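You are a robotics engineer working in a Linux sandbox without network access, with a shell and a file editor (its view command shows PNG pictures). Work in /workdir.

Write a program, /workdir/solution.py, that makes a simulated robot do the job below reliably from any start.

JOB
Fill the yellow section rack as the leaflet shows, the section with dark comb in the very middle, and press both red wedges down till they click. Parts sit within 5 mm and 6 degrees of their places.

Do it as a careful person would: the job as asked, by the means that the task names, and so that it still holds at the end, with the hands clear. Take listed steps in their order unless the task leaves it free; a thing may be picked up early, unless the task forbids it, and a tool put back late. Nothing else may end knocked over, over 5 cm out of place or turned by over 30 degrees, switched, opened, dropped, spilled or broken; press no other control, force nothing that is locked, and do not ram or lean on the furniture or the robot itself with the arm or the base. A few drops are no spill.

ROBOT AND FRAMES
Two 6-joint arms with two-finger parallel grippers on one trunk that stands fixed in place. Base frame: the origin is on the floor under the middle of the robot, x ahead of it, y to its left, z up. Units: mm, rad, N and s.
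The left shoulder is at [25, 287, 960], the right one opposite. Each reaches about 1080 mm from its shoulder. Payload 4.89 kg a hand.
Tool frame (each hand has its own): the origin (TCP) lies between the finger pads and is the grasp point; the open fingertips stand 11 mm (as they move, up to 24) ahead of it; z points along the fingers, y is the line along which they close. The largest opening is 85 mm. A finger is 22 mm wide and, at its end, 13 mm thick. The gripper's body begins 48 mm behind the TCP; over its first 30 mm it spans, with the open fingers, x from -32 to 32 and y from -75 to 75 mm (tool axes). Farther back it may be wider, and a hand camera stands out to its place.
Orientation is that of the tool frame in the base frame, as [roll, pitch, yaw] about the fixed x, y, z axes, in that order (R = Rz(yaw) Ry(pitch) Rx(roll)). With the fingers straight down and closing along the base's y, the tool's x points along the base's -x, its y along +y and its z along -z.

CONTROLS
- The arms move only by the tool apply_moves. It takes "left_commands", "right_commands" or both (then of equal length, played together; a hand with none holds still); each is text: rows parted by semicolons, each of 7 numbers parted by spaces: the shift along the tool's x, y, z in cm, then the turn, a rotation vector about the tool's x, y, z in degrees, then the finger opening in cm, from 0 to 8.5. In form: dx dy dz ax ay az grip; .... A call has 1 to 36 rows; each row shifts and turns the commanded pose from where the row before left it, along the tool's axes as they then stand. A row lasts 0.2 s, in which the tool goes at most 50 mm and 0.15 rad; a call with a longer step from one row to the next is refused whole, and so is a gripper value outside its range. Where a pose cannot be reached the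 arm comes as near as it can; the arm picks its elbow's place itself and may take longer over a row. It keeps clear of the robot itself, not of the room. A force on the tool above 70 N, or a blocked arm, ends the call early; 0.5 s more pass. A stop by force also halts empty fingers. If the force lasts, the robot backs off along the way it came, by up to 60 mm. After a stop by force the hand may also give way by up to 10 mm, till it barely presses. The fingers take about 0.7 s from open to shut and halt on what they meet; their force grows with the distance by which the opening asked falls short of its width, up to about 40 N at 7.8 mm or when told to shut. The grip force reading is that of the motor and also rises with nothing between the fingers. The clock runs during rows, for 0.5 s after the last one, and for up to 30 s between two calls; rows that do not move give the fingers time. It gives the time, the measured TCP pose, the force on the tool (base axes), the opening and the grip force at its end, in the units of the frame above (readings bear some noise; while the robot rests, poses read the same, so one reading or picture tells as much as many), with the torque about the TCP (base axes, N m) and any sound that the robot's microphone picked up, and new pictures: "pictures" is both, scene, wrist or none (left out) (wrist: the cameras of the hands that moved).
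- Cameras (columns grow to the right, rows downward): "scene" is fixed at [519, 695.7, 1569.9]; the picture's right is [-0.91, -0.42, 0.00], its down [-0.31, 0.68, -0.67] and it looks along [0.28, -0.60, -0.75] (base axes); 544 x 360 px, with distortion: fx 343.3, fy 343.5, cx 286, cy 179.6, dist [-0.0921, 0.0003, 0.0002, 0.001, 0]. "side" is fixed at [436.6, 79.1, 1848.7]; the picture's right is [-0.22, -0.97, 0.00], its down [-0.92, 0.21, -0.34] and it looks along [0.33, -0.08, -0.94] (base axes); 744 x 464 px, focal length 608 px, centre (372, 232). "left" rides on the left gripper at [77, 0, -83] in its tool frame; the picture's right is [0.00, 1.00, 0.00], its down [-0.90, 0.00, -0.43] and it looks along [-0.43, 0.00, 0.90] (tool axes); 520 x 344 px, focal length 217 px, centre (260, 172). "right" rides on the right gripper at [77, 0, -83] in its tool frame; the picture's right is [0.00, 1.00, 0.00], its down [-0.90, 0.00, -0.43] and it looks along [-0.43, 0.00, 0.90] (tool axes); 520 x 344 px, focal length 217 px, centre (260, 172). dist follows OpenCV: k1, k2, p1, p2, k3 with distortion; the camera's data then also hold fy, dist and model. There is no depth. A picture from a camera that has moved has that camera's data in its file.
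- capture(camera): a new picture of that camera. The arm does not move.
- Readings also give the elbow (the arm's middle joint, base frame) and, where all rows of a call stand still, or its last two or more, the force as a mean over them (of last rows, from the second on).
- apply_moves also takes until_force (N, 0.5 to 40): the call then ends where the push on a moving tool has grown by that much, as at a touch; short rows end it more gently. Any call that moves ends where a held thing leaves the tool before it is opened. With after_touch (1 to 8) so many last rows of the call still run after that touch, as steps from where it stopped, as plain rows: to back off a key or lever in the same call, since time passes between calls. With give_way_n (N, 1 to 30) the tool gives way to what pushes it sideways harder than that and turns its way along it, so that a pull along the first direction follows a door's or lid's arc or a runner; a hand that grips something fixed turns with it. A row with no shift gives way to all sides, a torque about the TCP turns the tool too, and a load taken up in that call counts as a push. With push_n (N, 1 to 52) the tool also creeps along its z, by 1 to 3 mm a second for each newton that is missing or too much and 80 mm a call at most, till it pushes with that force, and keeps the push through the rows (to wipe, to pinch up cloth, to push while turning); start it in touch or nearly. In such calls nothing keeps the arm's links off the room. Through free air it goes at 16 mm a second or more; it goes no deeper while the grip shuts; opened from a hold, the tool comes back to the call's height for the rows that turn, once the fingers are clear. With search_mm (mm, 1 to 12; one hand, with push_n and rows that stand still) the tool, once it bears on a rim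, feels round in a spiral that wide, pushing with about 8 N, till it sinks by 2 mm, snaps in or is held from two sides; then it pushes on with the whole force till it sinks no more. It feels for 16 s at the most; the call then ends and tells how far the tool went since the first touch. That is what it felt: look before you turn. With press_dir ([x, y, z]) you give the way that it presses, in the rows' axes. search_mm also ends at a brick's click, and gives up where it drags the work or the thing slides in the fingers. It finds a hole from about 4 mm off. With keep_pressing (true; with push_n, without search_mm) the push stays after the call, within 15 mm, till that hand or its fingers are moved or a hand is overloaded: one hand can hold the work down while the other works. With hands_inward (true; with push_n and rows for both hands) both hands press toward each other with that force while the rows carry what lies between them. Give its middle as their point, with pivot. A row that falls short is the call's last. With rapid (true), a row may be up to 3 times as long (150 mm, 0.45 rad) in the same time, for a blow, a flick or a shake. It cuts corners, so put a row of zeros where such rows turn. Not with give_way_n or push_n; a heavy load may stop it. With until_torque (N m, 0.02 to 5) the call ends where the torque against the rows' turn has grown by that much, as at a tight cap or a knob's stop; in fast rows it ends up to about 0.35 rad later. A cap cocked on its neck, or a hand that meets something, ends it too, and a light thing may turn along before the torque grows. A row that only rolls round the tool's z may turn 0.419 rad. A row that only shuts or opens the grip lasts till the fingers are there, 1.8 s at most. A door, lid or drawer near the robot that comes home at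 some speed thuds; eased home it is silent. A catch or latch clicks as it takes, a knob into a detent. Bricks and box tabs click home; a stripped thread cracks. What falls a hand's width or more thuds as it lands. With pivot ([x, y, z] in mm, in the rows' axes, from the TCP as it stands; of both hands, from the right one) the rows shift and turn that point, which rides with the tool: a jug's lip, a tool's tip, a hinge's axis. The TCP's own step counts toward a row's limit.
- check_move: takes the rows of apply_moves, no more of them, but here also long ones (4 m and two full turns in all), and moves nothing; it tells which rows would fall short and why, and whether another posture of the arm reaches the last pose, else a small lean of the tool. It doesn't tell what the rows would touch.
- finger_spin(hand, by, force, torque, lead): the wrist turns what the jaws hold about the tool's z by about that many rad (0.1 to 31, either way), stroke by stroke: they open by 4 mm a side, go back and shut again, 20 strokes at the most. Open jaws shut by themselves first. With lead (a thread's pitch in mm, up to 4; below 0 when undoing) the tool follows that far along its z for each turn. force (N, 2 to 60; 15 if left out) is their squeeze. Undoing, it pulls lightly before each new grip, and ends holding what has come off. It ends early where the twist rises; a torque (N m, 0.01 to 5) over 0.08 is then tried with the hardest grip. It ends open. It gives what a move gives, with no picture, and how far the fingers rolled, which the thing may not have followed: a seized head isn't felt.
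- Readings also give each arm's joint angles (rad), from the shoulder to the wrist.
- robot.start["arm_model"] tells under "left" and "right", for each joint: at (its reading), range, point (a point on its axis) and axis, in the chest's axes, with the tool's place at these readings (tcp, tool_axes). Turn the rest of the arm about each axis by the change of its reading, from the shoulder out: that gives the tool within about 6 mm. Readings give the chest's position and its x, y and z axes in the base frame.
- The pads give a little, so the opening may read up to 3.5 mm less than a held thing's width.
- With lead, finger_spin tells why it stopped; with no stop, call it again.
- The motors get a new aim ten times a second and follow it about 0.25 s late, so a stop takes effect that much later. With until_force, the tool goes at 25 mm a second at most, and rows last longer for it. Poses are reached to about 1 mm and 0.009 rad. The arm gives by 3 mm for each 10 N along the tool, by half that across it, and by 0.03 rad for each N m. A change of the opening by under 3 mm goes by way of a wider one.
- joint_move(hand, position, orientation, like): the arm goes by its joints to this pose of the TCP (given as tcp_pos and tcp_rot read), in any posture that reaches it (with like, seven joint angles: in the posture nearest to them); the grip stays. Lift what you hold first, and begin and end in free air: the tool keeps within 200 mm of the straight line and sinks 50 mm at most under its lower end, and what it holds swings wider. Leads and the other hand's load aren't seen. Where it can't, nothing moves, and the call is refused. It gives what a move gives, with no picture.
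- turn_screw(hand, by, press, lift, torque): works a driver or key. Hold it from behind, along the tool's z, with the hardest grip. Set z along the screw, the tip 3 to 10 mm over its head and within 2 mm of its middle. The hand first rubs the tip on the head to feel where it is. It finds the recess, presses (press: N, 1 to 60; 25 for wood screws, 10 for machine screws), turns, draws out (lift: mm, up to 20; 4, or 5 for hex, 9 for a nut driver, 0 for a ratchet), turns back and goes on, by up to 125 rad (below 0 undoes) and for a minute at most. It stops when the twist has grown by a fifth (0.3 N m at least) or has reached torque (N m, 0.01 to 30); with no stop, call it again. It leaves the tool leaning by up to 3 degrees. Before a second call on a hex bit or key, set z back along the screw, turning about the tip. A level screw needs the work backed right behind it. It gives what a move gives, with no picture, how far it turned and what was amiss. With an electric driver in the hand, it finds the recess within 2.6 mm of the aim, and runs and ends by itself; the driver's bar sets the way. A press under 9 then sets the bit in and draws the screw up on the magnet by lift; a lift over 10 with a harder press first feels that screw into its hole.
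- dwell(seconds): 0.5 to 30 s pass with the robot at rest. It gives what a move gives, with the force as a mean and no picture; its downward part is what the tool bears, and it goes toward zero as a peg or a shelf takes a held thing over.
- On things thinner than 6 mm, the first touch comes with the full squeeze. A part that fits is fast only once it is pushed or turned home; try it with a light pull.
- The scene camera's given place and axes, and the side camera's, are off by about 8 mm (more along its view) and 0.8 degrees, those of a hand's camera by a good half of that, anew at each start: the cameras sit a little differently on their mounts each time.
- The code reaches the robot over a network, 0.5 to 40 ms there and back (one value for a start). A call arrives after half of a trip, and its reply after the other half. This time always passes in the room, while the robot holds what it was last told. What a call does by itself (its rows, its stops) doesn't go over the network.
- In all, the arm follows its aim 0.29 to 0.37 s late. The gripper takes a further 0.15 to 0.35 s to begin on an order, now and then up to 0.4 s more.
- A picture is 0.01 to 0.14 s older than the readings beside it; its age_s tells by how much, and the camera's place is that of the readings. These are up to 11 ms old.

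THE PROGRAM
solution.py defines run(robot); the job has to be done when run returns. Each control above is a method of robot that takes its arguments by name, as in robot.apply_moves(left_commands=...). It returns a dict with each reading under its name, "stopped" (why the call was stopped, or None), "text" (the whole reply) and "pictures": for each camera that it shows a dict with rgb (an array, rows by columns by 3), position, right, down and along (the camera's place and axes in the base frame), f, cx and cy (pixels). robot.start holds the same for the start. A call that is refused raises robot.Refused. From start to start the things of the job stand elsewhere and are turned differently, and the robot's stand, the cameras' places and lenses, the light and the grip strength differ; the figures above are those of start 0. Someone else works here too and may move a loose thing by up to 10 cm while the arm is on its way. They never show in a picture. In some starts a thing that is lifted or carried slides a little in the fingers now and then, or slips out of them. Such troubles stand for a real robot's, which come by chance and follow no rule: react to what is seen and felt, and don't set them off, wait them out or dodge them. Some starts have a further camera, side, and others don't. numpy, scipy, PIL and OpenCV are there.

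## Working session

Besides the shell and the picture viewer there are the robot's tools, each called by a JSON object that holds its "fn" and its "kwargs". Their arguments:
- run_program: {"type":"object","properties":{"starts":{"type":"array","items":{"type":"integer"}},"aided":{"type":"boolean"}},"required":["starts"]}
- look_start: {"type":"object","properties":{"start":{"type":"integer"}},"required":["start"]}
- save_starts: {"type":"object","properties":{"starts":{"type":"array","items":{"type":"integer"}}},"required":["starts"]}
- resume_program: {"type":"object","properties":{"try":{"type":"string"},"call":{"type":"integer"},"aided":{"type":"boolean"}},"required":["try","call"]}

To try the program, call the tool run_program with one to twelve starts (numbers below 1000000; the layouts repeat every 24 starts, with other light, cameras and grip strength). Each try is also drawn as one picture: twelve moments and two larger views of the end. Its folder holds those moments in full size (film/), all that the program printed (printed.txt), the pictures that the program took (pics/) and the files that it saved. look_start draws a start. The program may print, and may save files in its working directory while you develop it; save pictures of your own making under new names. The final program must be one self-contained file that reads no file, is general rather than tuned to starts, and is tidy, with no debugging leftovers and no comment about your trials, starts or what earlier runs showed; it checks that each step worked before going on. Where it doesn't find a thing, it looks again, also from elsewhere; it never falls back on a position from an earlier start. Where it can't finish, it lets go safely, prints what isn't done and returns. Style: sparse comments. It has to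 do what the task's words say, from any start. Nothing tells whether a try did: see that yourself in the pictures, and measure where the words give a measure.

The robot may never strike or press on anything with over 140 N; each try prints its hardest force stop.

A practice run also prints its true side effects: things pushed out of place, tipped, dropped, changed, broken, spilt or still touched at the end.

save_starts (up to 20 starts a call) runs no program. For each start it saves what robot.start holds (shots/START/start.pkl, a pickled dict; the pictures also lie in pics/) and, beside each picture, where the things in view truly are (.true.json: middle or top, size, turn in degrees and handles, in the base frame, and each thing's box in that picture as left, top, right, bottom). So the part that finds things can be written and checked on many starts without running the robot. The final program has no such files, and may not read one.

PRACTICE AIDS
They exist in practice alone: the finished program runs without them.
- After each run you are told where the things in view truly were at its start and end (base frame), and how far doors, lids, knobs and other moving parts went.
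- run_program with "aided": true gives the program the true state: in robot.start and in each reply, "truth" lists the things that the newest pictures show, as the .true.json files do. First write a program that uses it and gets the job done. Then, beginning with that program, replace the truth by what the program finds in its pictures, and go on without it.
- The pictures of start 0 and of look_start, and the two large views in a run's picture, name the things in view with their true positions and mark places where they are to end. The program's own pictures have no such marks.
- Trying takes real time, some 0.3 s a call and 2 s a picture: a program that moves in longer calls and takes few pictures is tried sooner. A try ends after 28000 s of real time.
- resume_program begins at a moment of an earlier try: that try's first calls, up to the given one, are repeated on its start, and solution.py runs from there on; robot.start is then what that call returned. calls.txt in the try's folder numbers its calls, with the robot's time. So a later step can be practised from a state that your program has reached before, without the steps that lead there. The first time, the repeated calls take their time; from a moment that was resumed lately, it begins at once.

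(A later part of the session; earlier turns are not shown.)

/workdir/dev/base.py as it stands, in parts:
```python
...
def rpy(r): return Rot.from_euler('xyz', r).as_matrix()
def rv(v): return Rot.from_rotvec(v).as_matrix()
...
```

View /workdir/v/a.png

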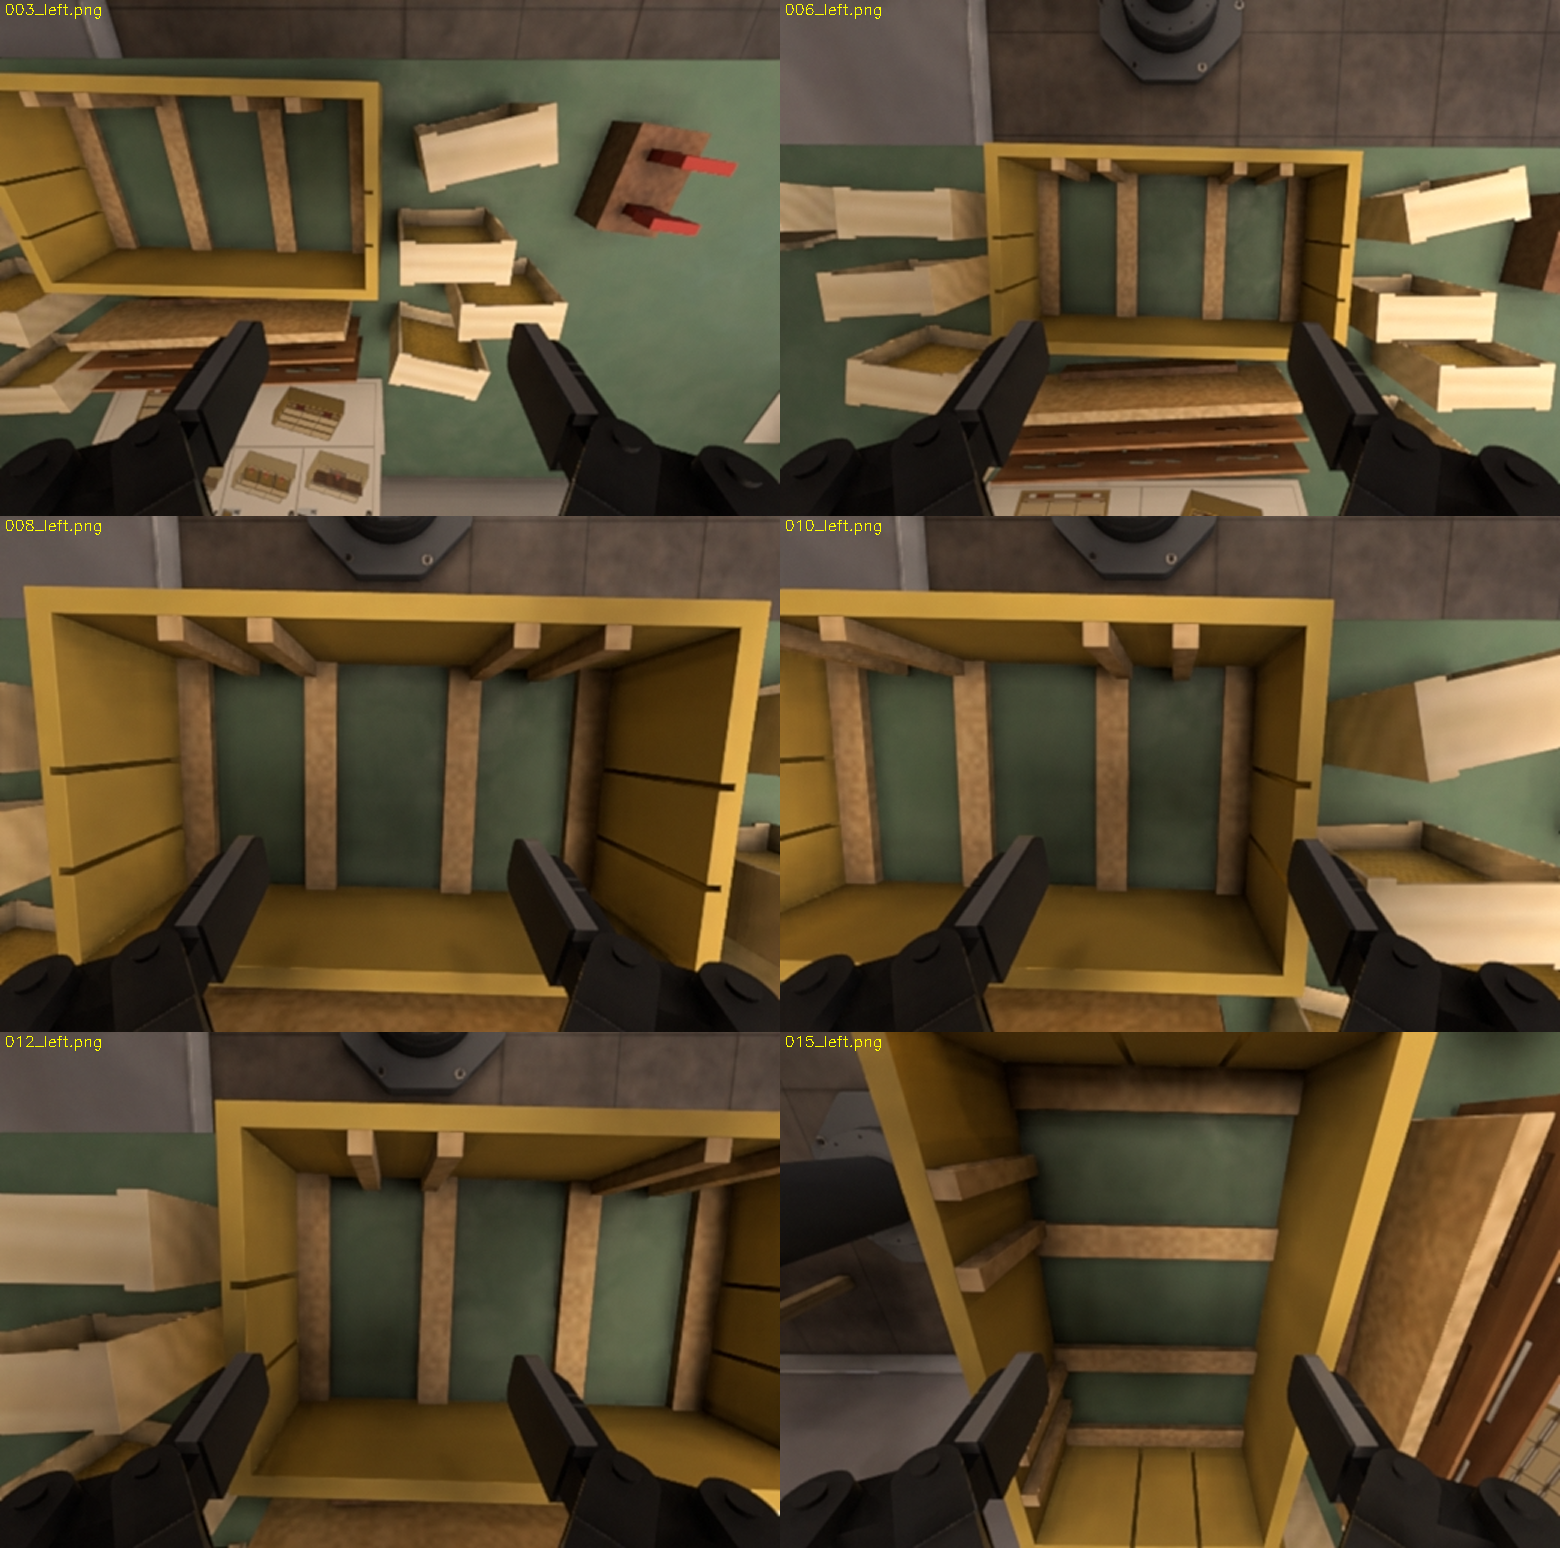

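View /workdir/v/b.png

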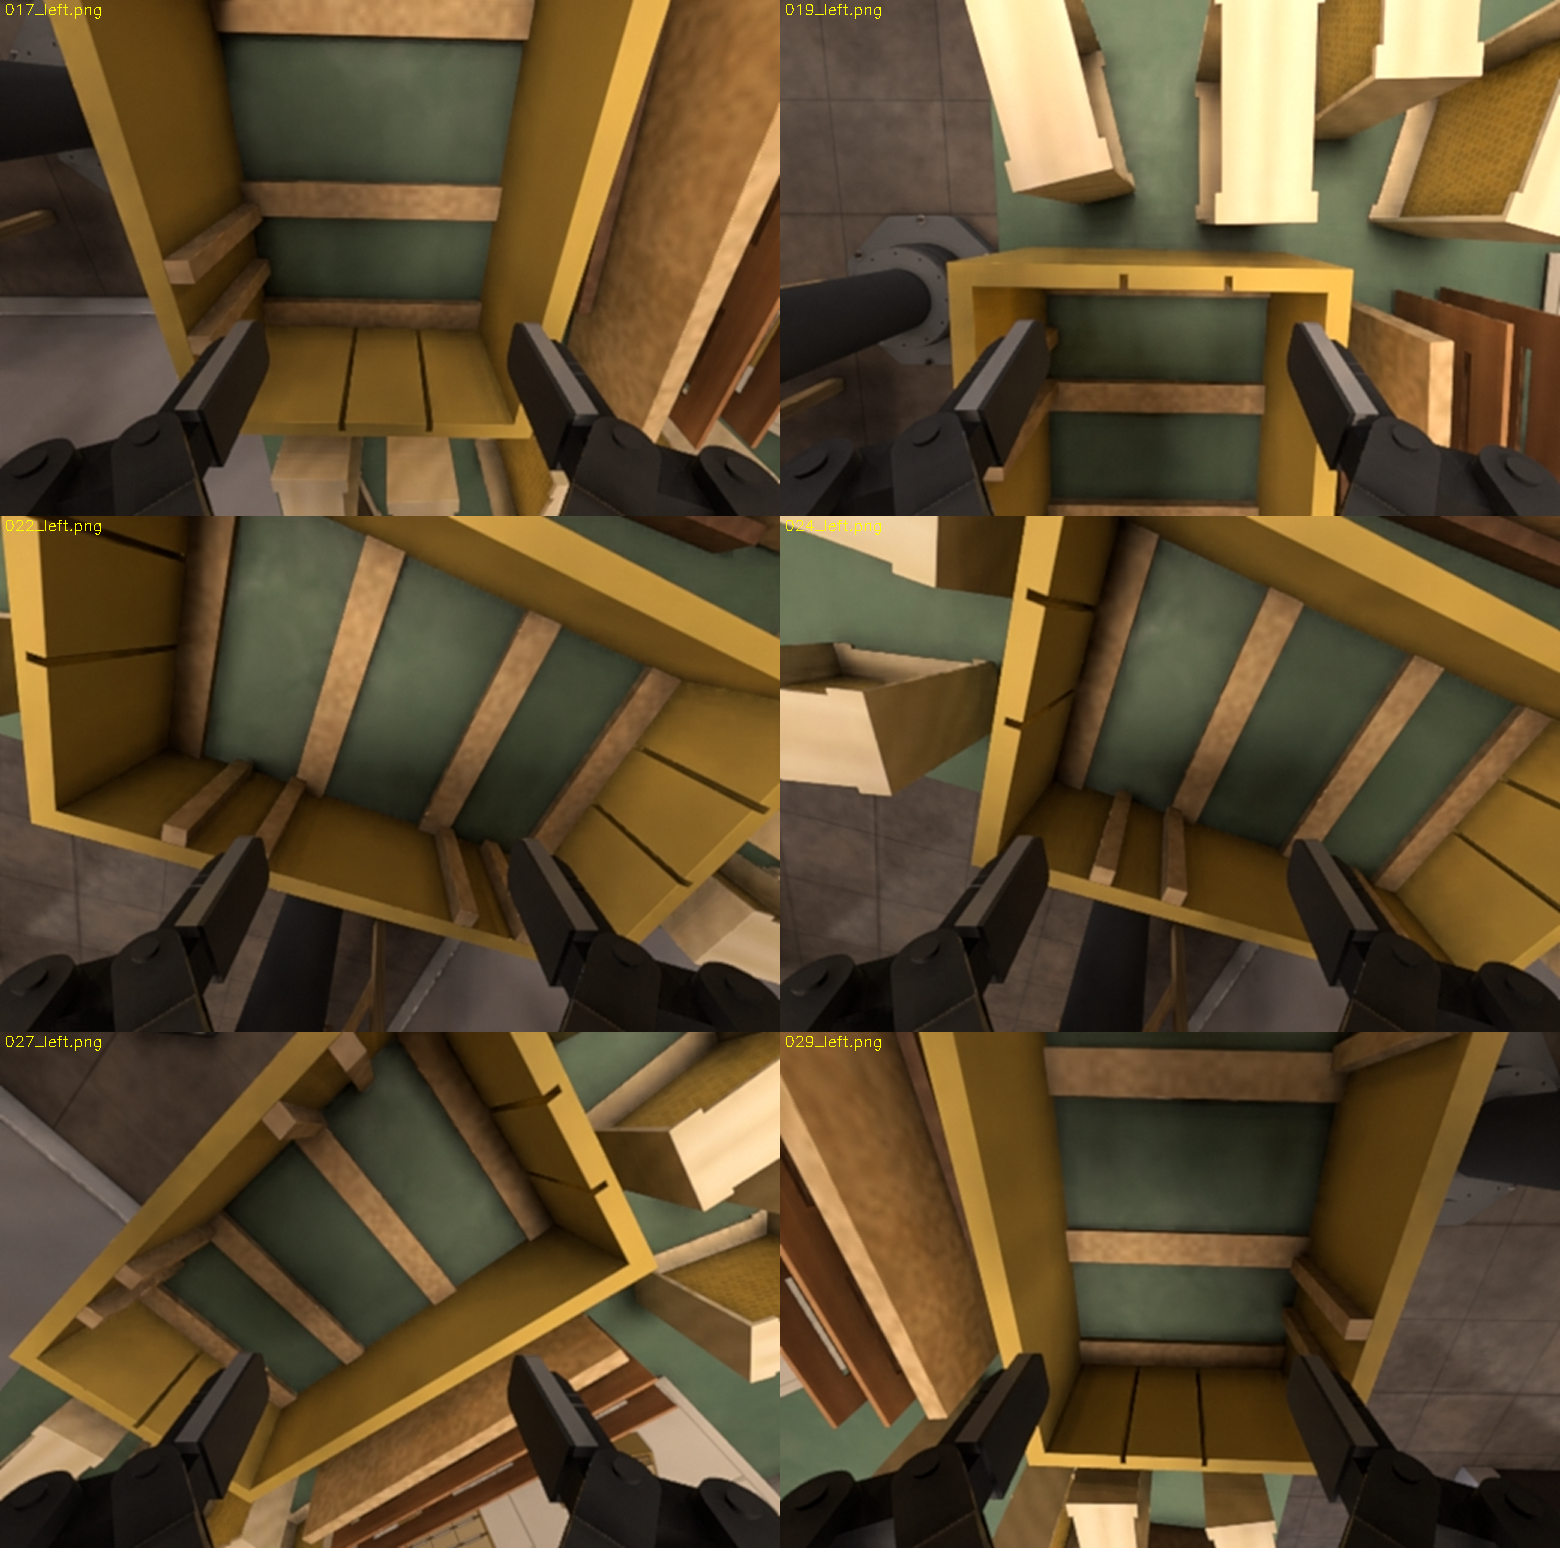

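View /workdir/v/c.png

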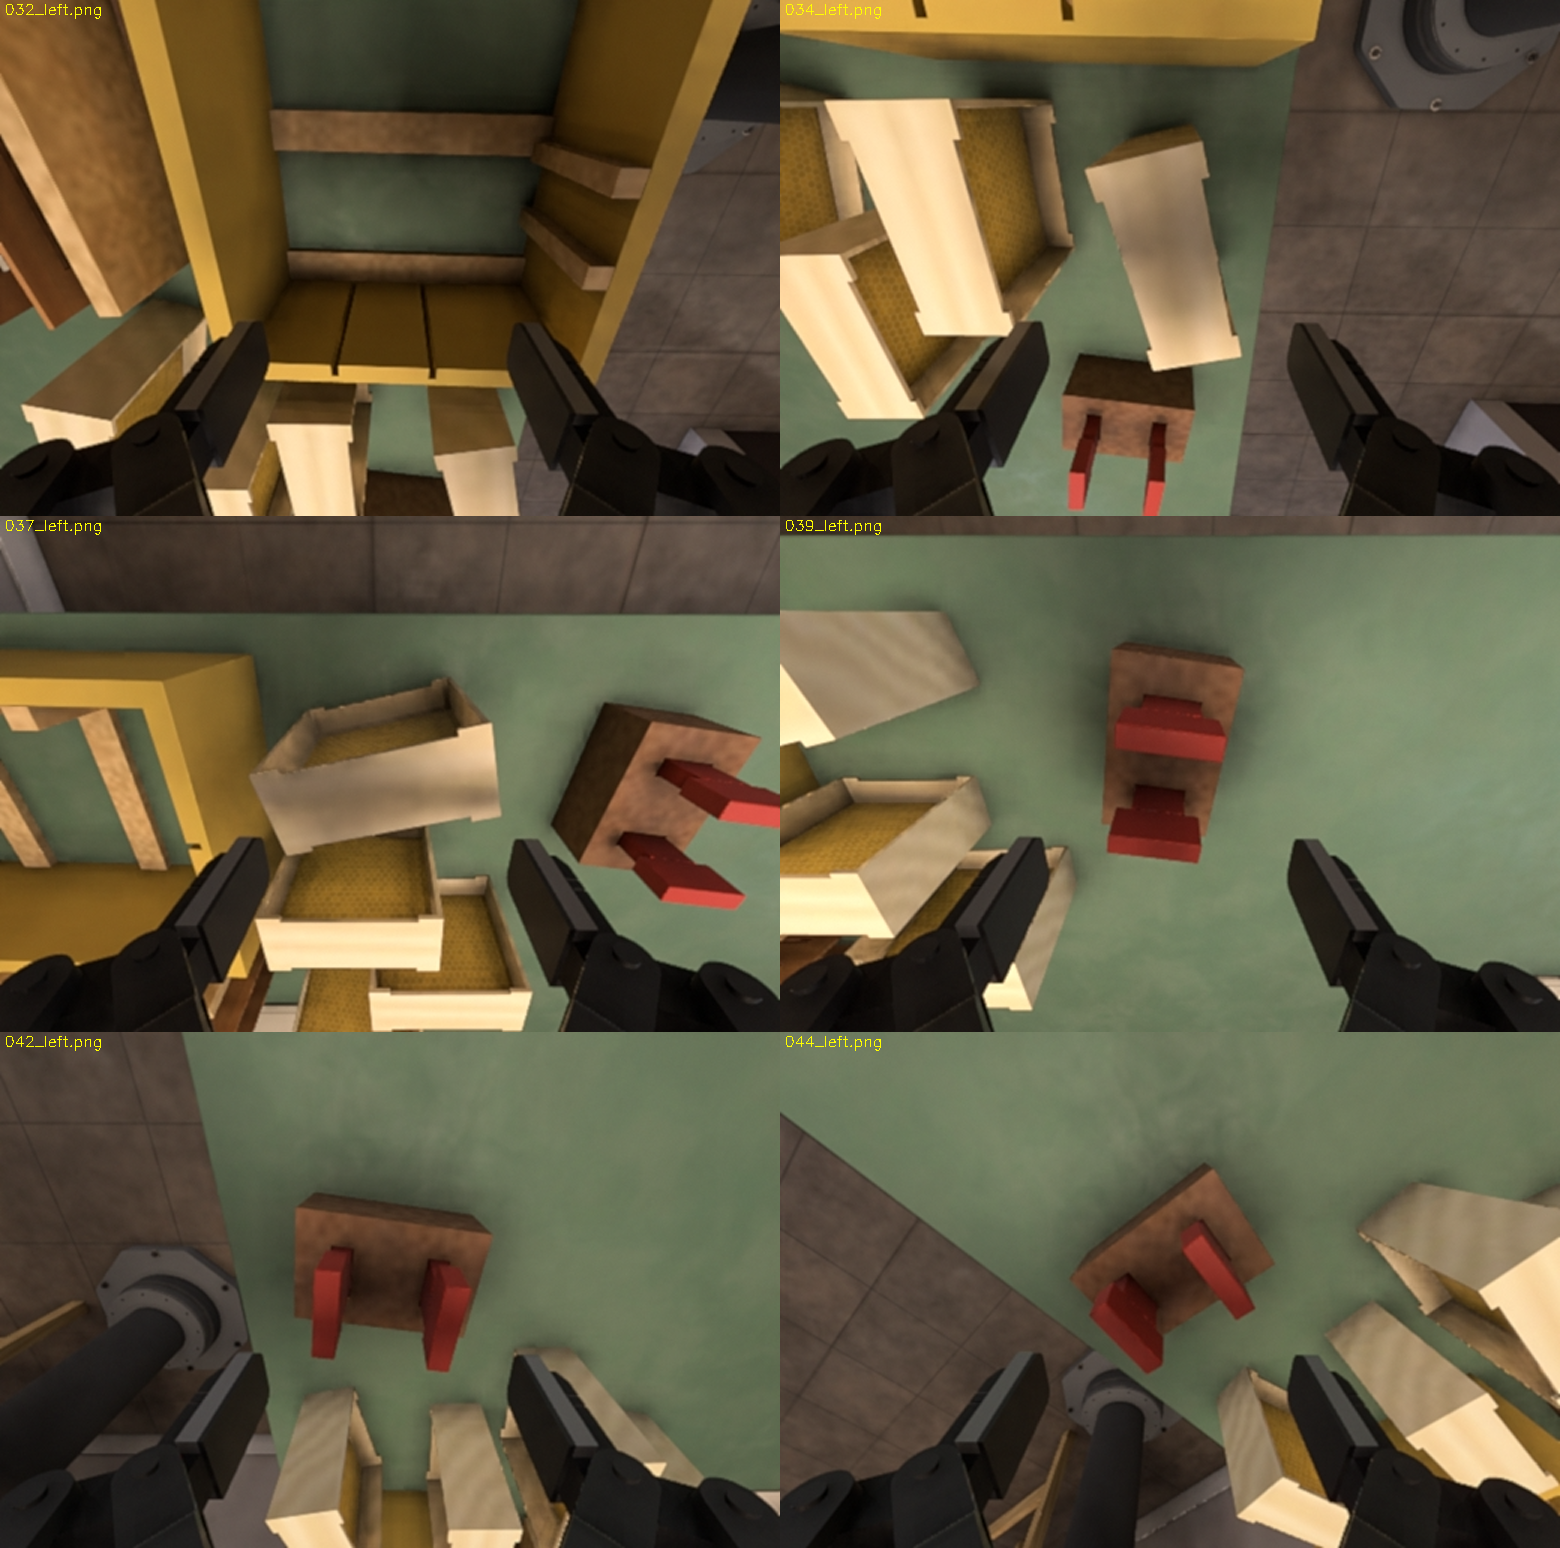

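View /workdir/v/d.png

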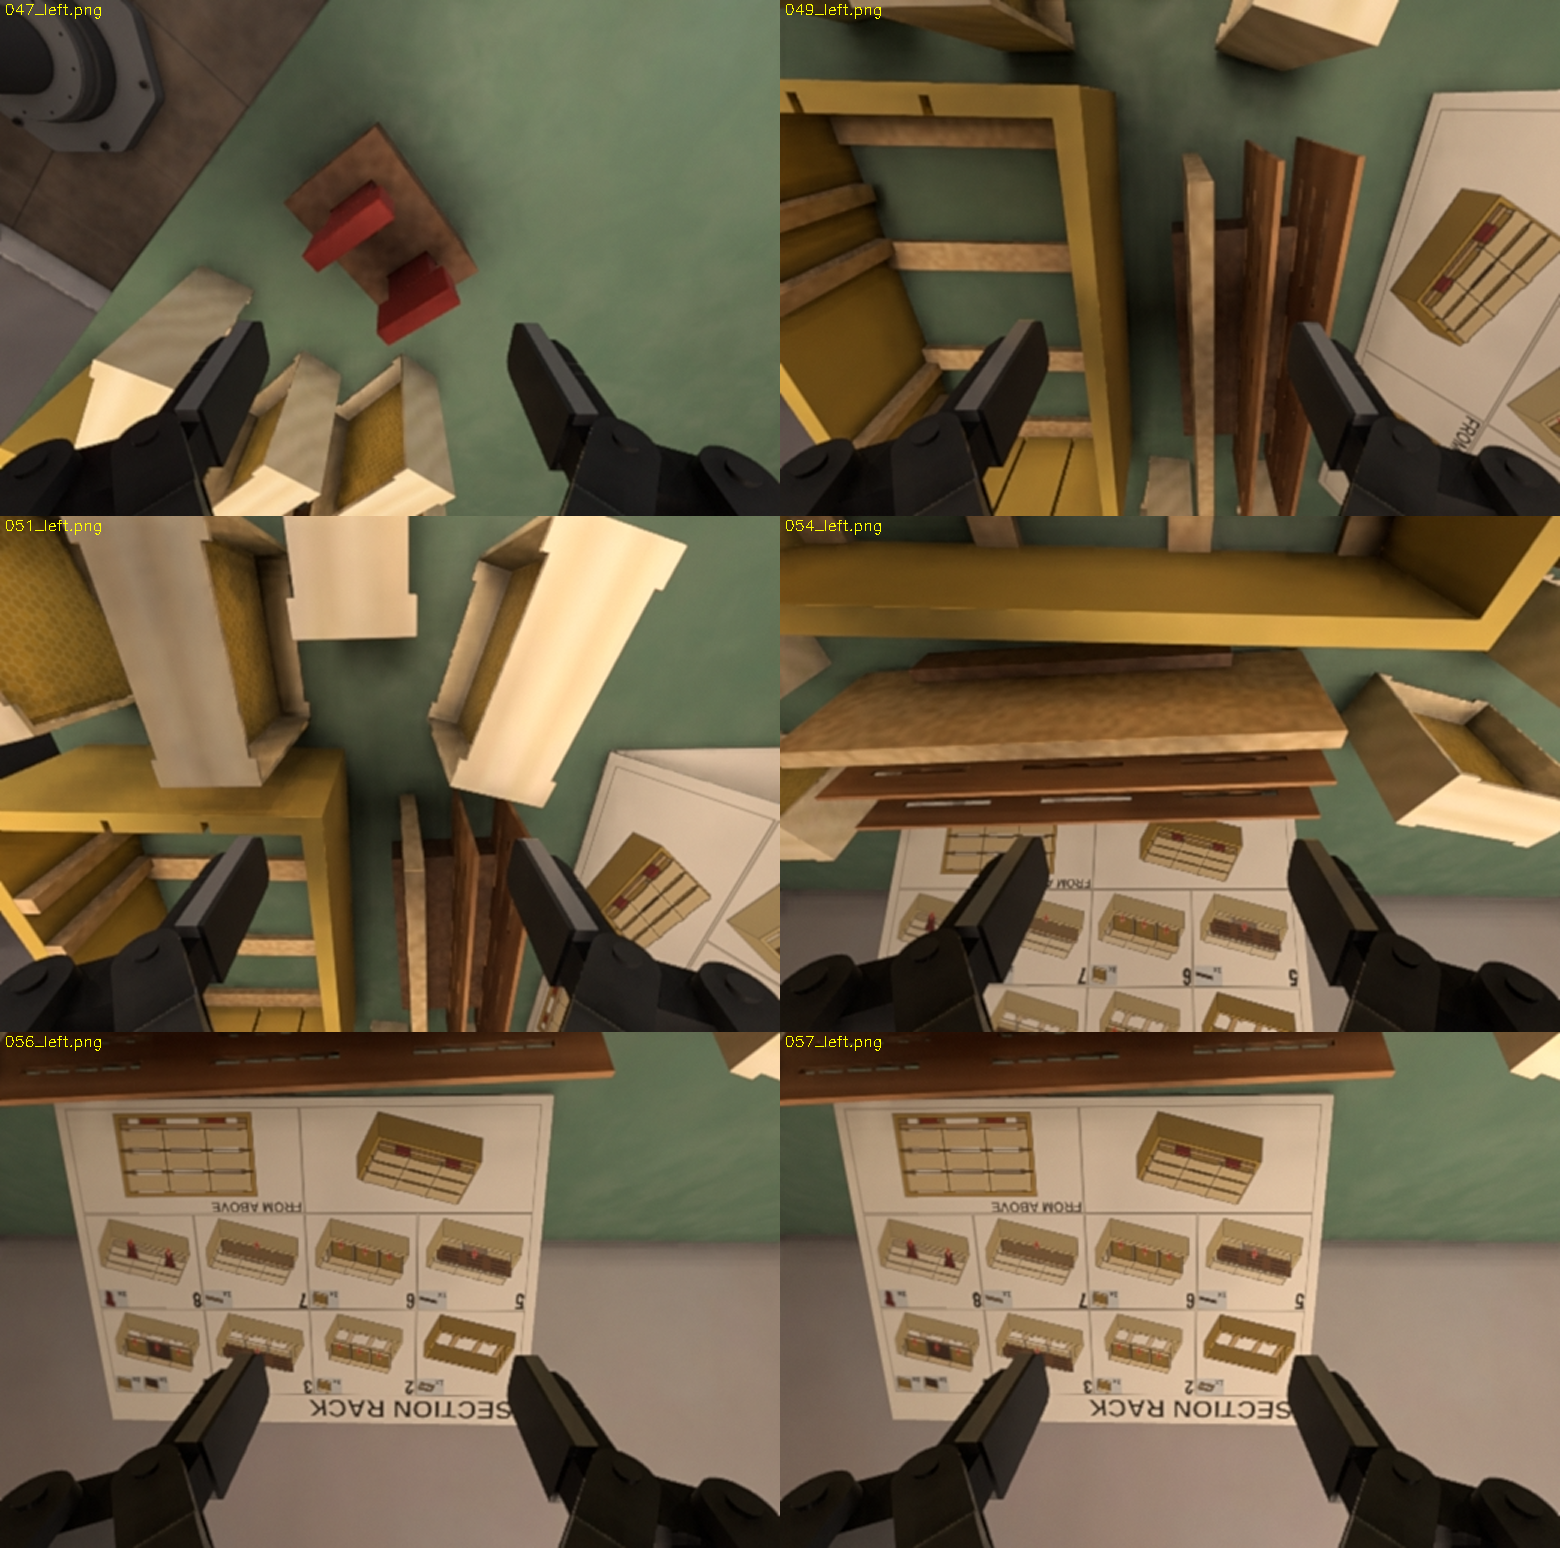

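```bash
cd /workdir; python3 - <<'E'
import pickle,numpy as np,sys
sys.path.insert(0,'dev')
from base import *
for s in range(0,40,2):
    d=pickle.load(open(f'shots/{s}/start.pkl','rb'))
    o=[]
    for c in ('left','right','side','scene'):
        p=d['pictures'].get(c)
        if p is None: continue
        o.append((c[:2],p['rgb'].shape[:2],p['f'],p['cx'],p['cy'],'dist' in p))
    p=d['pictures']['left']; R=rpy(d['left_tcp_rot'])
    print(s,o,np.round(R.T@(p['position']-d['left_tcp_pos']),1),np.round(R.T@p['along'],3))
log=pickle.load(open('runs/004_start0/log.pkl','rb'))
for d in log[:8]:
    p,R=d['tcp']; print(np.round(R.T@(d['position']-p),2),np.round(R.T@d['along'],4),np.round(R.T@d['right'],4))
print([t for t in log[18]['truth'] if 'rest' in t['name'] or 'block' in t['name']], [t for t in log[19]['truth'] if 'rest' in t['name']])
print(set(t['name'] for d in log for t in d['truth']))
E
```

```text
0 [('le', (344, 520), 216.6, 260.0, 172.0, False), ('ri', (344, 520), 216.6, 260.0, 172.0, False), ('si', (464, 744), 607.7, 372.0, 232.0, False), ('sc', (360, 544), 343.3, 286.0, 179.6, True)] [ 76.8   0.  -83.3] [-0.431 -0.001  0.902]
2 [('le', (344, 520), 216.6, 260.0, 172.0, False), ('ri', (344, 520), 216.6, 260.0, 172.0, False), ('si', (464, 744), 448.8, 372.0, 232.0, False), ('sc', (360, 544), 341.2, 286.0, 179.6, True)] [ 76.8   0.1 -83.3] [-0.429  0.     0.903]
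4 [('le', (344, 520), 216.6, 260.0, 172.0, False), ('ri', (344, 520), 216.6, 260.0, 172.0, False), ('si', (464, 744), 503.0, 372.0, 232.0, False), ('sc', (360, 544), 398.7, 286.0, 179.6, True)] [ 76.9  -0.1 -83.5] [-0.431 -0.001  0.902]
6 [('le', (344, 520), 216.6, 260.0, 172.0, False), ('ri', (344, 520), 216.6, 260.0, 172.0, False), ('si', (464, 744), 452.2, 372.0, 232.0, False), ('sc', (360, 544), 462.3, 286.0, 179.6, True)] [ 76.5  -0.3 -83.5] [-0.43   0.001  0.903]
8 [('le', (344, 520), 216.6, 260.0, 172.0, False), ('ri', (344, 520), 216.6, 260.0, 172.0, False), ('si', (464, 744), 453.9, 372.0, 232.0, False), ('sc', (360, 544), 357.6, 286.0, 179.6, True)] [ 76.9  -0.1 -83.1] [-0.43  -0.     0.903]
10 [('le', (344, 520), 216.6, 260.0, 172.0, False), ('ri', (344, 520), 216.6, 260.0, 172.0, False), ('si', (464, 744), 444.0, 372.0, 232.0, False), ('sc', (360, 544), 351.1, 286.0, 179.6, True)] [ 76.9  -0.3 -83.2] [-0.431  0.002  0.902]
12 [('le', (344, 520), 216.6, 260.0, 172.0, False), ('ri', (344, 520), 216.6, 260.0, 172.0, False), ('si', (464, 744), 625.3, 372.0, 232.0, False), ('sc', (360, 544), 359.3, 286.0, 179.6, True)] [ 77.3  -0.  -83.2] [-0.43  -0.     0.903]
14 [('le', (344, 520), 216.6, 260.0, 172.0, False), ('ri', (344, 520), 216.6, 260.0, 172.0, False), ('si', (464, 744), 420.0, 372.0, 232.0, False), ('sc', (360, 544), 354.1, 286.0, 179.6, True)] [ 76.8   0.2 -83.4] [-0.43   0.001  0.903]
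16 [('le', (344, 520), 216.6, 260.0, 172.0, False), ('ri', (344, 520), 216.6, 260.0, 172.0, False), ('si', (464, 744), 499.6, 372.0, 232.0, False), ('sc', (360, 544), 318.4, 286.0, 179.6, True)] [ 76.6   0.3 -83.4] [-0.431  0.     0.902]
18 [('le', (344, 520), 216.6, 260.0, 172.0, False), ('ri', (344, 520), 216.6, 260.0, 172.0, False), ('si', (464, 744), 634.9, 372.0, 232.0, False), ('sc', (360, 544), 370.3, 286.0, 179.6, True)] [ 77.1   0.2 -83.3] [-0.43  -0.001  0.903]
20 [('le', (344, 520), 216.6, 260.0, 172.0, False), ('ri', (344, 520), 216.6, 260.0, 172.0, False), ('si', (464, 744), 607.5, 372.0, 232.0, False), ('sc', (360, 544), 375.3, 286.0, 179.6, True)] [ 76.8   0.2 -83.4] [-0.43  -0.001  0.903]
22 [('le', (344, 520), 216.6, 260.0, 172.0, False), ('ri', (344, 520), 216.6, 260.0, 172.0, False), ('si', (464, 744), 459.3, 372.0, 232.0, False), ('sc', (360, 544), 335.7, 286.0, 179.6, True)] [ 77.2  -0.1 -83.2] [-0.43   0.     0.903]
24 [('le', (344, 520), 216.6, 260.0, 172.0, False), ('ri', (344, 520), 216.6, 260.0, 172.0, False), ('si', (464, 744), 501.0, 372.0, 232.0, False), ('sc', (360, 544), 443.1, 286.0, 179.6, True)] [ 76.9   0.1 -83.3] [-0.431 -0.     0.902]
26 [('le', (344, 520), 216.6, 260.0, 172.0, False), ('ri', (344, 520), 216.6, 260.0, 172.0, False), ('si', (464, 744), 601.5, 372.0, 232.0, False), ('sc', (360, 544), 356.8, 286.0, 179.6, True)] [ 75.6   0.  -80.9] [-0.43  -0.001  0.903]
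28 [('le', (344, 520), 216.6, 260.0, 172.0, False), ('ri', (344, 520), 216.6, 260.0, 172.0, False), ('si', (464, 744), 491.9, 372.0, 232.0, False), ('sc', (360, 544), 462.3, 286.0, 179.6, True)] [ 76.5  -0.  -83.2] [-0.43  -0.001  0.903]
30 [('le', (344, 520), 216.6, 260.0, 172.0, False), ('ri', (344, 520), 216.6, 260.0, 172.0, False), ('si', (464, 744), 609.0, 372.0, 232.0, False), ('sc', (360, 544), 336.8, 286.0, 179.6, True)] [ 77.    0.1 -83. ] [-0.429 -0.001  0.903]
32 [('le', (344, 520), 216.6, 260.0, 172.0, False), ('ri', (344, 520), 216.6, 260.0, 172.0, False), ('si', (464, 744), 518.6, 372.0, 232.0, False), ('sc', (360, 544), 458.0, 286.0, 179.6, True)] [ 77.   -0.4 -83.6] [-0.431  0.     0.902]
34 [('le', (344, 520), 216.6, 260.0, 172.0, False), ('ri', (344, 520), 216.6, 260.0, 172.0, False), ('si', (464, 744), 453.9, 372.0, 232.0, False), ('sc', (360, 544), 358.0, 286.0, 179.6, True)] [ 76.6  -0.3 -83.2] [-0.431 -0.     0.903]
36 [('le', (344, 520), 216.6, 260.0, 172.0, False), ('ri', (344, 520), 216.6, 260.0, 172.0, False), ('si', (464, 744), 455.9, 372.0, 232.0, False), ('sc', (360, 544), 462.3, 286.0, 179.6, True)] [ 77.   -0.1 -83.2] [-0.43  -0.002  0.903]
38 [('le', (344, 520), 216.6, 260.0, 172.0, False), ('ri', (344, 520), 216.6, 260.0, 172.0, False), ('si', (464, 744), 587.1, 372.0, 232.0, False), ('sc', (360, 544), 385.9, 286.0, 179.6, True)] [ 77.1   0.3 -83.1] [-0.43   0.     0.903]
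[ 76.67   0.   -83.25] [-0.4303 -0.0014  0.9026] [0.0018 1.     0.0024]
[ 76.64  -0.34 -83.24] [-4.307e-01  1.000e-04  9.026e-01] [1.3e-03 1.0e+00 6.0e-04]
[ 76.99   0.13 -82.99] [-4.308e-01 -9.000e-04  9.025e-01] [-8.e-04  1.e+00  7.e-04]
[ 76.54  -0.22 -83.55] [-4.291e-01 -4.000e-04  9.032e-01] [0.0015 1.     0.001 ]
[ 76.57  -0.16 -83.05] [-0.4297 -0.0014  0.903 ] [8.0e-04 1.0e+00 1.9e-03]
[ 76.67  -0.15 -83.21] [-4.308e-01  3.000e-04  9.024e-01] [-0.e+00  1.e+00 -3.e-04]
[ 77.    -0.19 -83.4 ] [-0.4319  0.0013  0.9019] [ 1.9e-03  1.0e+00 -6.0e-04]
[ 76.87   0.26 -83.24] [-4.309e-01  3.000e-04  9.024e-01] [1.6e-03 1.0e+00 3.0e-04]
[{'name': 'wedge block', 'centre': [701.0, 467.0, 765.0], 'size': [70.0, 110.0, 50.0], 'yaw': -98.0, 'tilt': 0, 'foot_top_z': [740.0, 790.0]}] [{'name': 'board rest', 'centre': [909.0, -11.0, 753.0], 'size': [220.0, 104.0, 26.0], 'yaw': -87.0, 'tilt': 0, 'foot_top_z': [740.0, 766.0]}]
{'wedge', 'wedge block', 'slotted separator', 'board rest', 'follower board', 'bait section', 'section rack', 'new section'}
```

```bash
cd /workdir; cat > dev/fit.py <<'E'
import numpy as np, cv2, pickle, sys
sys.path.insert(0,'/workdir/dev')
from base import *
from scipy.ndimage import map_coordinates
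from scipy.optimize import least_squares
def cam(d, c):
    R = np.array([d['right'], d['down'], d['along']]).T
    U,_,V=np.linalg.svd(R); R=U@V
    return d['position'] + R @ c[:3], R @ rv(np.array(c[3:6]) * 1e-3), d['f'] * (1 + c[6] * 1e-3), d['cx']+c[7], d['cy']+c[8], c[9]*1e-3
def proj(K, P):
    q = (P - K[0]) @ K[1]
    z = np.maximum(q[..., 2], 1)
    n = q[..., :2] / z[..., None]
    n = n*(1+K[5]*(n**2).sum(-1,keepdims=True))
    return n * K[2] + [K[3] - .5, K[4] - .5], q[..., 2]
def hidden(C, P, boxes):
    out = np.zeros(len(P), bool)
    for o, R, lo, hi in boxes:
        c = (C - o) @ R; d = (P - o) @ R - c
        with np.errstate(all='ignore'):
            a = (np.array(lo) + .3 - c) / d; b = (np.array(hi) - .3 - c) / d
        t0 = np.minimum(a, b).max(1); t1 = np.maximum(a, b).min(1)
        out |= (t0 < t1) & (t0 < 1) & (t1 > 0)
    return out
def fingers(d):
    p, R = d['tcp']; w = d['w'] / 2
    out = []
    for s in (-1, 1):
        for lo, hi in (((-14, w - 3, -35), (14, w + 16, 14+13*(1-w/42.5)**.5 if w<42.5 else 14)), ((-22, w-12, -70), (22, w + 38, -22))):
            y = sorted((s * lo[1], s * hi[1]))
            out.append((p, R, (lo[0], y[0], lo[2]), (hi[0], y[1], hi[2])))
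    return out
def frame(x, y, z, yaw): return np.array([x, y, z]), rv([0, 0, np.radians(yaw)])
def search(img, uv, n, r):
    t = np.stack([-n[:, 1], n[:, 0]], 1)
    s = np.arange(-r - 1.5, r + 1.6, .5)
    g = uv[:, None, None] + s[None, :, None, None] * n[:, None, None] + np.array([-1.5, 0, 1.5])[None, None, :, None] * t[:, None, None]
    v = np.stack([map_coordinates(img[..., k], [g[..., 1], g[..., 0]], order=1, mode='nearest') for k in range(3)], -1).mean(2)
    m = np.linalg.norm(v[:, 4:] - v[:, :-4], axis=2); s = s[2:-2]
    pk = (m[:, 1:-1] >= m[:, :-2]) & (m[:, 1:-1] > m[:, 2:])
    sc = np.where(pk, m[:, 1:-1] * np.exp(-.5 * (s[1:-1] / r) ** 2), 0)
    k = sc.argmax(1) + 1; i = np.arange(len(uv))
    a, b, c = m[i, k - 1], m[i, k], m[i, k + 1]
    off = s[k] + .25 * (a - c) / np.minimum(a - 2 * b + c, -1e-6)
    return off, np.where(sc.max(1) > 0, b, 0)
def solve(views, model, par, free, radii=(8, 5, 3, 2, 2), extra=(), tag='v/fit', minmag=14, spacing=3., draw=(), pervw=False):
    par = dict(par)
    cn = ['tx','ty','tz','rx','ry','rz','df','dcx','dcy','k1']
    for k in cn: par.setdefault(k, 0.)
    if pervw:
        for j in range(len(views)):
            for k in cn[:6]: par.setdefault(f'{k}_{j}',0.)
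        free=list(free)+[f'{k}_{j}' for j in range(len(views)) for k in cn[:6]]
    def cc(p,j): return [p[k]+p.get(f'{k}_{j}',0) for k in cn]
    for d in views: d['img'] = cv2.GaussianBlur(d['rgb'].astype(np.float32), (0, 0), .5)
    for r in radii:
        obs = []
        for j,d in enumerate(views):
            segs, boxes = model(par, d)
            K = cam(d, cc(par,j))
            L = np.linalg.norm(segs[:, 1] - segs[:, 0], axis=1)
            ei = np.concatenate([np.full(max(1, int(l / spacing)), i) for i, l in enumerate(L)])
            tt = np.concatenate([(1.5+(l-3)*(np.arange(max(1, int(l / spacing))) + .5) / max(1, int(l / spacing)))/l for l in L])
            P = segs[ei, 0] + tt[:, None] * (segs[ei, 1] - segs[ei, 0])
            uv, z = proj(K, P); uv2, _ = proj(K, P + (segs[ei, 1] - segs[ei, 0]) / L[ei, None])
            t = uv2 - uv; tn=np.linalg.norm(t, axis=1); t /= tn[:,None] + 1e-9; n = np.stack([t[:, 1], -t[:, 0]], 1)
            ok = (z > 30) & (uv > 4).all(1) & (uv < [515, 339]).all(1) & ~hidden(K[0], P, list(boxes) + list(extra) + fingers(d)) & (tn>.3)
            ei, tt, uv, n = ei[ok], tt[ok], uv[ok], n[ok]
            if len(ei)==0: obs.append((ei,tt,uv,n)); continue
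            off, mag = search(d['img'], uv, n, r); ok = mag > minmag
            obs.append((ei[ok], tt[ok], (uv + off[:, None] * n)[ok], n[ok]))
        def res(x, split=False):
            p = {**par, **dict(zip(free, x))}; out = []
            for j,(d, (ei, tt, uv, n)) in enumerate(zip(views, obs)):
                segs, _ = model(p, d)
                P = segs[ei, 0] + tt[:, None] * (segs[ei, 1] - segs[ei, 0])
                out.append(((proj(cam(d, cc(p,j)), P)[0] - uv) * n).sum(1))
            if split: return out
            if pervw: out.append(np.array([p[f'{k}_{j}']/(.15 if k[0]=='t' else 1.) for j in range(len(views)) for k in cn[:6]])*.3)
            out.append((x-x0)*1e-3)
            return np.concatenate(out)
        x0=np.array([par[k] for k in free],float)
        s = least_squares(res, x0, loss='cauchy', f_scale=max(.3, r / 6), max_nfev=12, x_scale=1.0, diff_step=None)
        par.update(zip(free, s.x))
    rs = res(s.x, True)
    print('mad', [round(float(np.median(abs(e))),2) if len(e) else None for e in rs], 'n', [len(e) for e in rs])
    print({k: round(float(par[k]), 2) for k in free if '_' not in k})
    ims = []
    for j in draw:
        d = views[j]; z = 3
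        a = cv2.resize(d['rgb'][..., ::-1].copy(), None, fx=z, fy=z, interpolation=cv2.INTER_CUBIC)
        for u, n, e in zip(obs[j][2], obs[j][3], rs[j]):
            q = (u + e * n + .5) * z - .5
            cv2.circle(a, tuple(np.round(q * 8).astype(int)), 10, (0, 255, 0) if abs(e) < .5 else (255, 0, 0), -1, cv2.LINE_AA, 3)
        ims.append(a)
    if ims: cv2.imwrite(tag + '.png', np.vstack(ims))
    return par, obs, rs
def loop(pts): return [(pts[i], pts[(i + 1) % len(pts)]) for i in range(len(pts))]
E
cat > dev/f1.py <<'E'
from fit import *
log=pickle.load(open('/workdir/runs/004_start0/log.pkl','rb'))
def rack(p,d,fine=True):
    o,R=frame(p['x'],p['y'],740,p['yaw']); W,L,H=p['W']/2,p['L']/2,p['H']; w,l=p['Wi']/2,p['Li']/2
    S=loop([(-W,-L,H),(W,-L,H),(W,L,H),(-W,L,H)])+loop([(-w,-l,H),(w,-l,H),(w,l,H),(-w,l,H)])
    B=[((-W,-L,0),(-w,L,H)),((w,-L,0),(W,L,H)),((-W,-L,0),(W,-l,H)),((-W,l,0),(W,L,H))]
    if fine:
      for s in(-1,1):
        for x in (p['s1'],p['s2']):
            a,b=x-p['sw']/2,x+p['sw']/2; e=s*(l+p['sd'])
            S+=[((a,s*l,H),(a,e,H)),((b,s*l,H),(b,e,H)),((a,e,H),(b,e,H)),((a,s*l,H),(a,s*l,20)),((b,s*l,H),(b,s*l,20))]
        for y in (p['r1'],p['r2']):
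            a,b=s*y-p['rw']/2,s*y+p['rw']/2; x=p['rd']; z=p['rh']
            S+=[((-w,a,z),(x,a,z)),((x,a,z),(x,b,z)),((x,b,z),(-w,b,z)),((x,a,z),(x,a,12)),((x,b,z),(x,b,12))]
            B+=[((-w,a,0),(x,b,z))]
        for y in (p['a1'],p['a2'],p['a3']):
            S+=[((-w+14,s*y,p['ah']),(w,s*y,p['ah']))]
        for y in (p['a1'],p['a2']):
            S+=[((w,s*p['a1'],p['ah']),(w,s*p['a2'],p['ah']))]
    return np.array(S,float)@R.T+o,[(o,R,a,b) for a,b in B]
if __name__=='__main__':
  V=log[0:13]+[log[19],log[20]]
  p=dict(x=709,y=12,yaw=-1,W=203,L=351,H=98,Wi=179,Li=327,s1=41,s2=-10,sw=4,sd=7,r1=66,r2=108,rw=12,rd=-77.5,rh=98,a1=44,a2=66,a3=142,ah=8)
  C=['tx','ty','tz','rx','ry','rz']
  p,_,_=solve(V,lambda p,d:rack(p,d,False),p,['x','y','yaw']+C,radii=(8,6,4,3))
  p,_,_=solve(V,lambda p,d:rack(p,d,False),p,['x','y','yaw','W','L','H','Wi','Li','df','dcx','dcy','k1']+C,radii=(2,2))
  p,_,_=solve(V,lambda p,d:rack(p,d,False),p,['x','y','yaw','W','L','H','Wi','Li','df','dcx','dcy','k1']+C,radii=(2,),pervw=True)
  print([[round(p[f'{k}_{j}'],2) for k in C] for j in range(len(V))])
  p,_,_=solve(V,rack,p,['s1','s2','sw','sd','r1','r2','rw','rd','rh','a1','a2','a3','ah'],radii=(5,3,2,1.5,1.5),draw=(2,7),tag='/workdir/v/a')
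  pickle.dump(p,open('/workdir/dev/p1.pkl','wb'))
E
cd dev; time python3 f1.py
```

```text
mad [0.24, 0.26, 0.18, 0.14, 0.23, 0.2, 0.3, 0.52, 0.25, 0.11, 0.16, 0.14, 0.12, 0.24, 0.2] n [601, 539, 478, 319, 315, 205, 252, 148, 341, 265, 487, 283, 255, 268, 214]
{'x': 709.27, 'y': 12.2, 'yaw': -0.97, 'tx': 1.25, 'ty': -1.15, 'tz': 4.11, 'rx': -6.36, 'ry': -6.46, 'rz': -5.52}
mad [0.18, 0.18, 0.17, 0.17, 0.27, 0.16, 0.3, 0.29, 0.19, 0.14, 0.17, 0.11, 0.08, 0.1, 0.28] n [603, 538, 478, 320, 316, 203, 253, 149, 342, 266, 488, 284, 254, 269, 214]
{'x': 709.25, 'y': 12.15, 'yaw': -0.97, 'W': 203.55, 'L': 351.68, 'H': 98.01, 'Wi': 179.24, 'Li': 327.33, 'df': -1.3, 'dcx': -0.3, 'dcy': 0.05, 'k1': 0.41, 'tx': 1.16, 'ty': -1.17, 'tz': 3.93, 'rx': -6.4, 'ry': -6.95, 'rz': -5.58}
mad [0.17, 0.16, 0.11, 0.13, 0.13, 0.05, 0.11, 0.11, 0.15, 0.08, 0.14, 0.08, 0.07, 0.08, 0.11] n [603, 538, 478, 320, 316, 203, 253, 149, 342, 266, 489, 284, 254, 269, 215]
{'x': 709.25, 'y': 12.25, 'yaw': -0.95, 'W': 203.09, 'L': 351.34, 'H': 98.17, 'Wi': 178.83, 'Li': 327.01, 'df': -1.18, 'dcx': 0.27, 'dcy': 0.4, 'k1': -0.88, 'tx': 1.24, 'ty': -0.54, 'tz': 4.16, 'rx': -5.55, 'ry': -5.16, 'rz': -5.84}
[[np.float64(0.08), np.float64(0.07), np.float64(0.03), np.float64(-0.3), np.float64(-0.03), np.float64(-0.24)], [np.float64(0.04), np.float64(0.11), np.float64(0.03), np.float64(-0.1), np.float64(0.73), np.float64(-0.27)], [np.float64(-0.35), np.float64(-0.15), np.float64(-0.01), np.float64(-0.81), np.float64(0.51), np.float64(0.17)], [np.float64(0.04), np.float64(-0.02), np.float64(-0.14), np.float64(1.21), np.float64(-0.11), np.float64(0.05)], [np.float64(-0.02), np.float64(0.05), np.float64(-0.29), np.float64(0.53), np.float64(0.54), np.float64(0.11)], [np.float64(0.05), np.float64(-0.03), np.float64(0.35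), np.float64(0.07), np.float64(0.11), np.float64(-0.37)], [np.float64(-0.0), np.float64(-0.57), np.float64(0.05), np.float64(-0.92), np.float64(0.25), np.float64(0.86)], [np.float64(-0.04), np.float64(0.03), np.float64(-0.11), np.float64(-0.39), np.float64(-0.54), np.float64(0.2)], [np.float64(0.18), np.float64(0.05), np.float64(0.1), np.float64(0.8), np.float64(-2.1), np.float64(0.18)], [np.float64(-0.05), np.float64(1.26), np.float64(-0.25), np.float64(6.4), np.float64(-0.27), np.float64(1.87)], [np.float64(0.05), np.float64(0.01), np.float64(-0.03), np.float64(0.19), np.float64(-0.8), np.float64(-0.42)], [np.float64(-0.01), np.float64(-0.08), np.float64(0.33), np.float64(-1.57), np.float64(0.21), np.float64(-0.57)], [np.float64(-0.03), np.float64(-0.41), np.float64(0.14), np.float64(-1.91), np.float64(0.0), np.float64(-0.45)], [np.float64(-0.21), np.float64(-0.01), np.float64(-0.42), np.float64(1.1), np.float64(-0.19), np.float64(0.3)], [np.float64(-0.03), np.float64(0.02), np.float64(0.01), np.float64(0.34), np.float64(0.08), np.float64(0.02)]]
mad [0.14, 0.14, 0.17, 0.17, 0.15, 0.12, 0.24, 0.11, 0.12, 0.17, 0.12, 0.13, 0.1, 0.15, 0.18] n [1163, 1041, 1250, 821, 909, 849, 688, 395, 1048, 857, 1016, 796, 658, 559, 332]
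{'s1': 40.87, 's2': -11.63, 'sw': -0.0, 'sd': 7.48, 'r1': 63.51, 'r2': 106.51, 'rw': 12.17, 'rd': -78.02, 'rh': 98.1, 'a1': 42.31, 'a2': 66.74, 'a3': 139.48, 'ah': 8.03}
real	0m28.089s
user	0m34.868s
sys	0m0.581s
```

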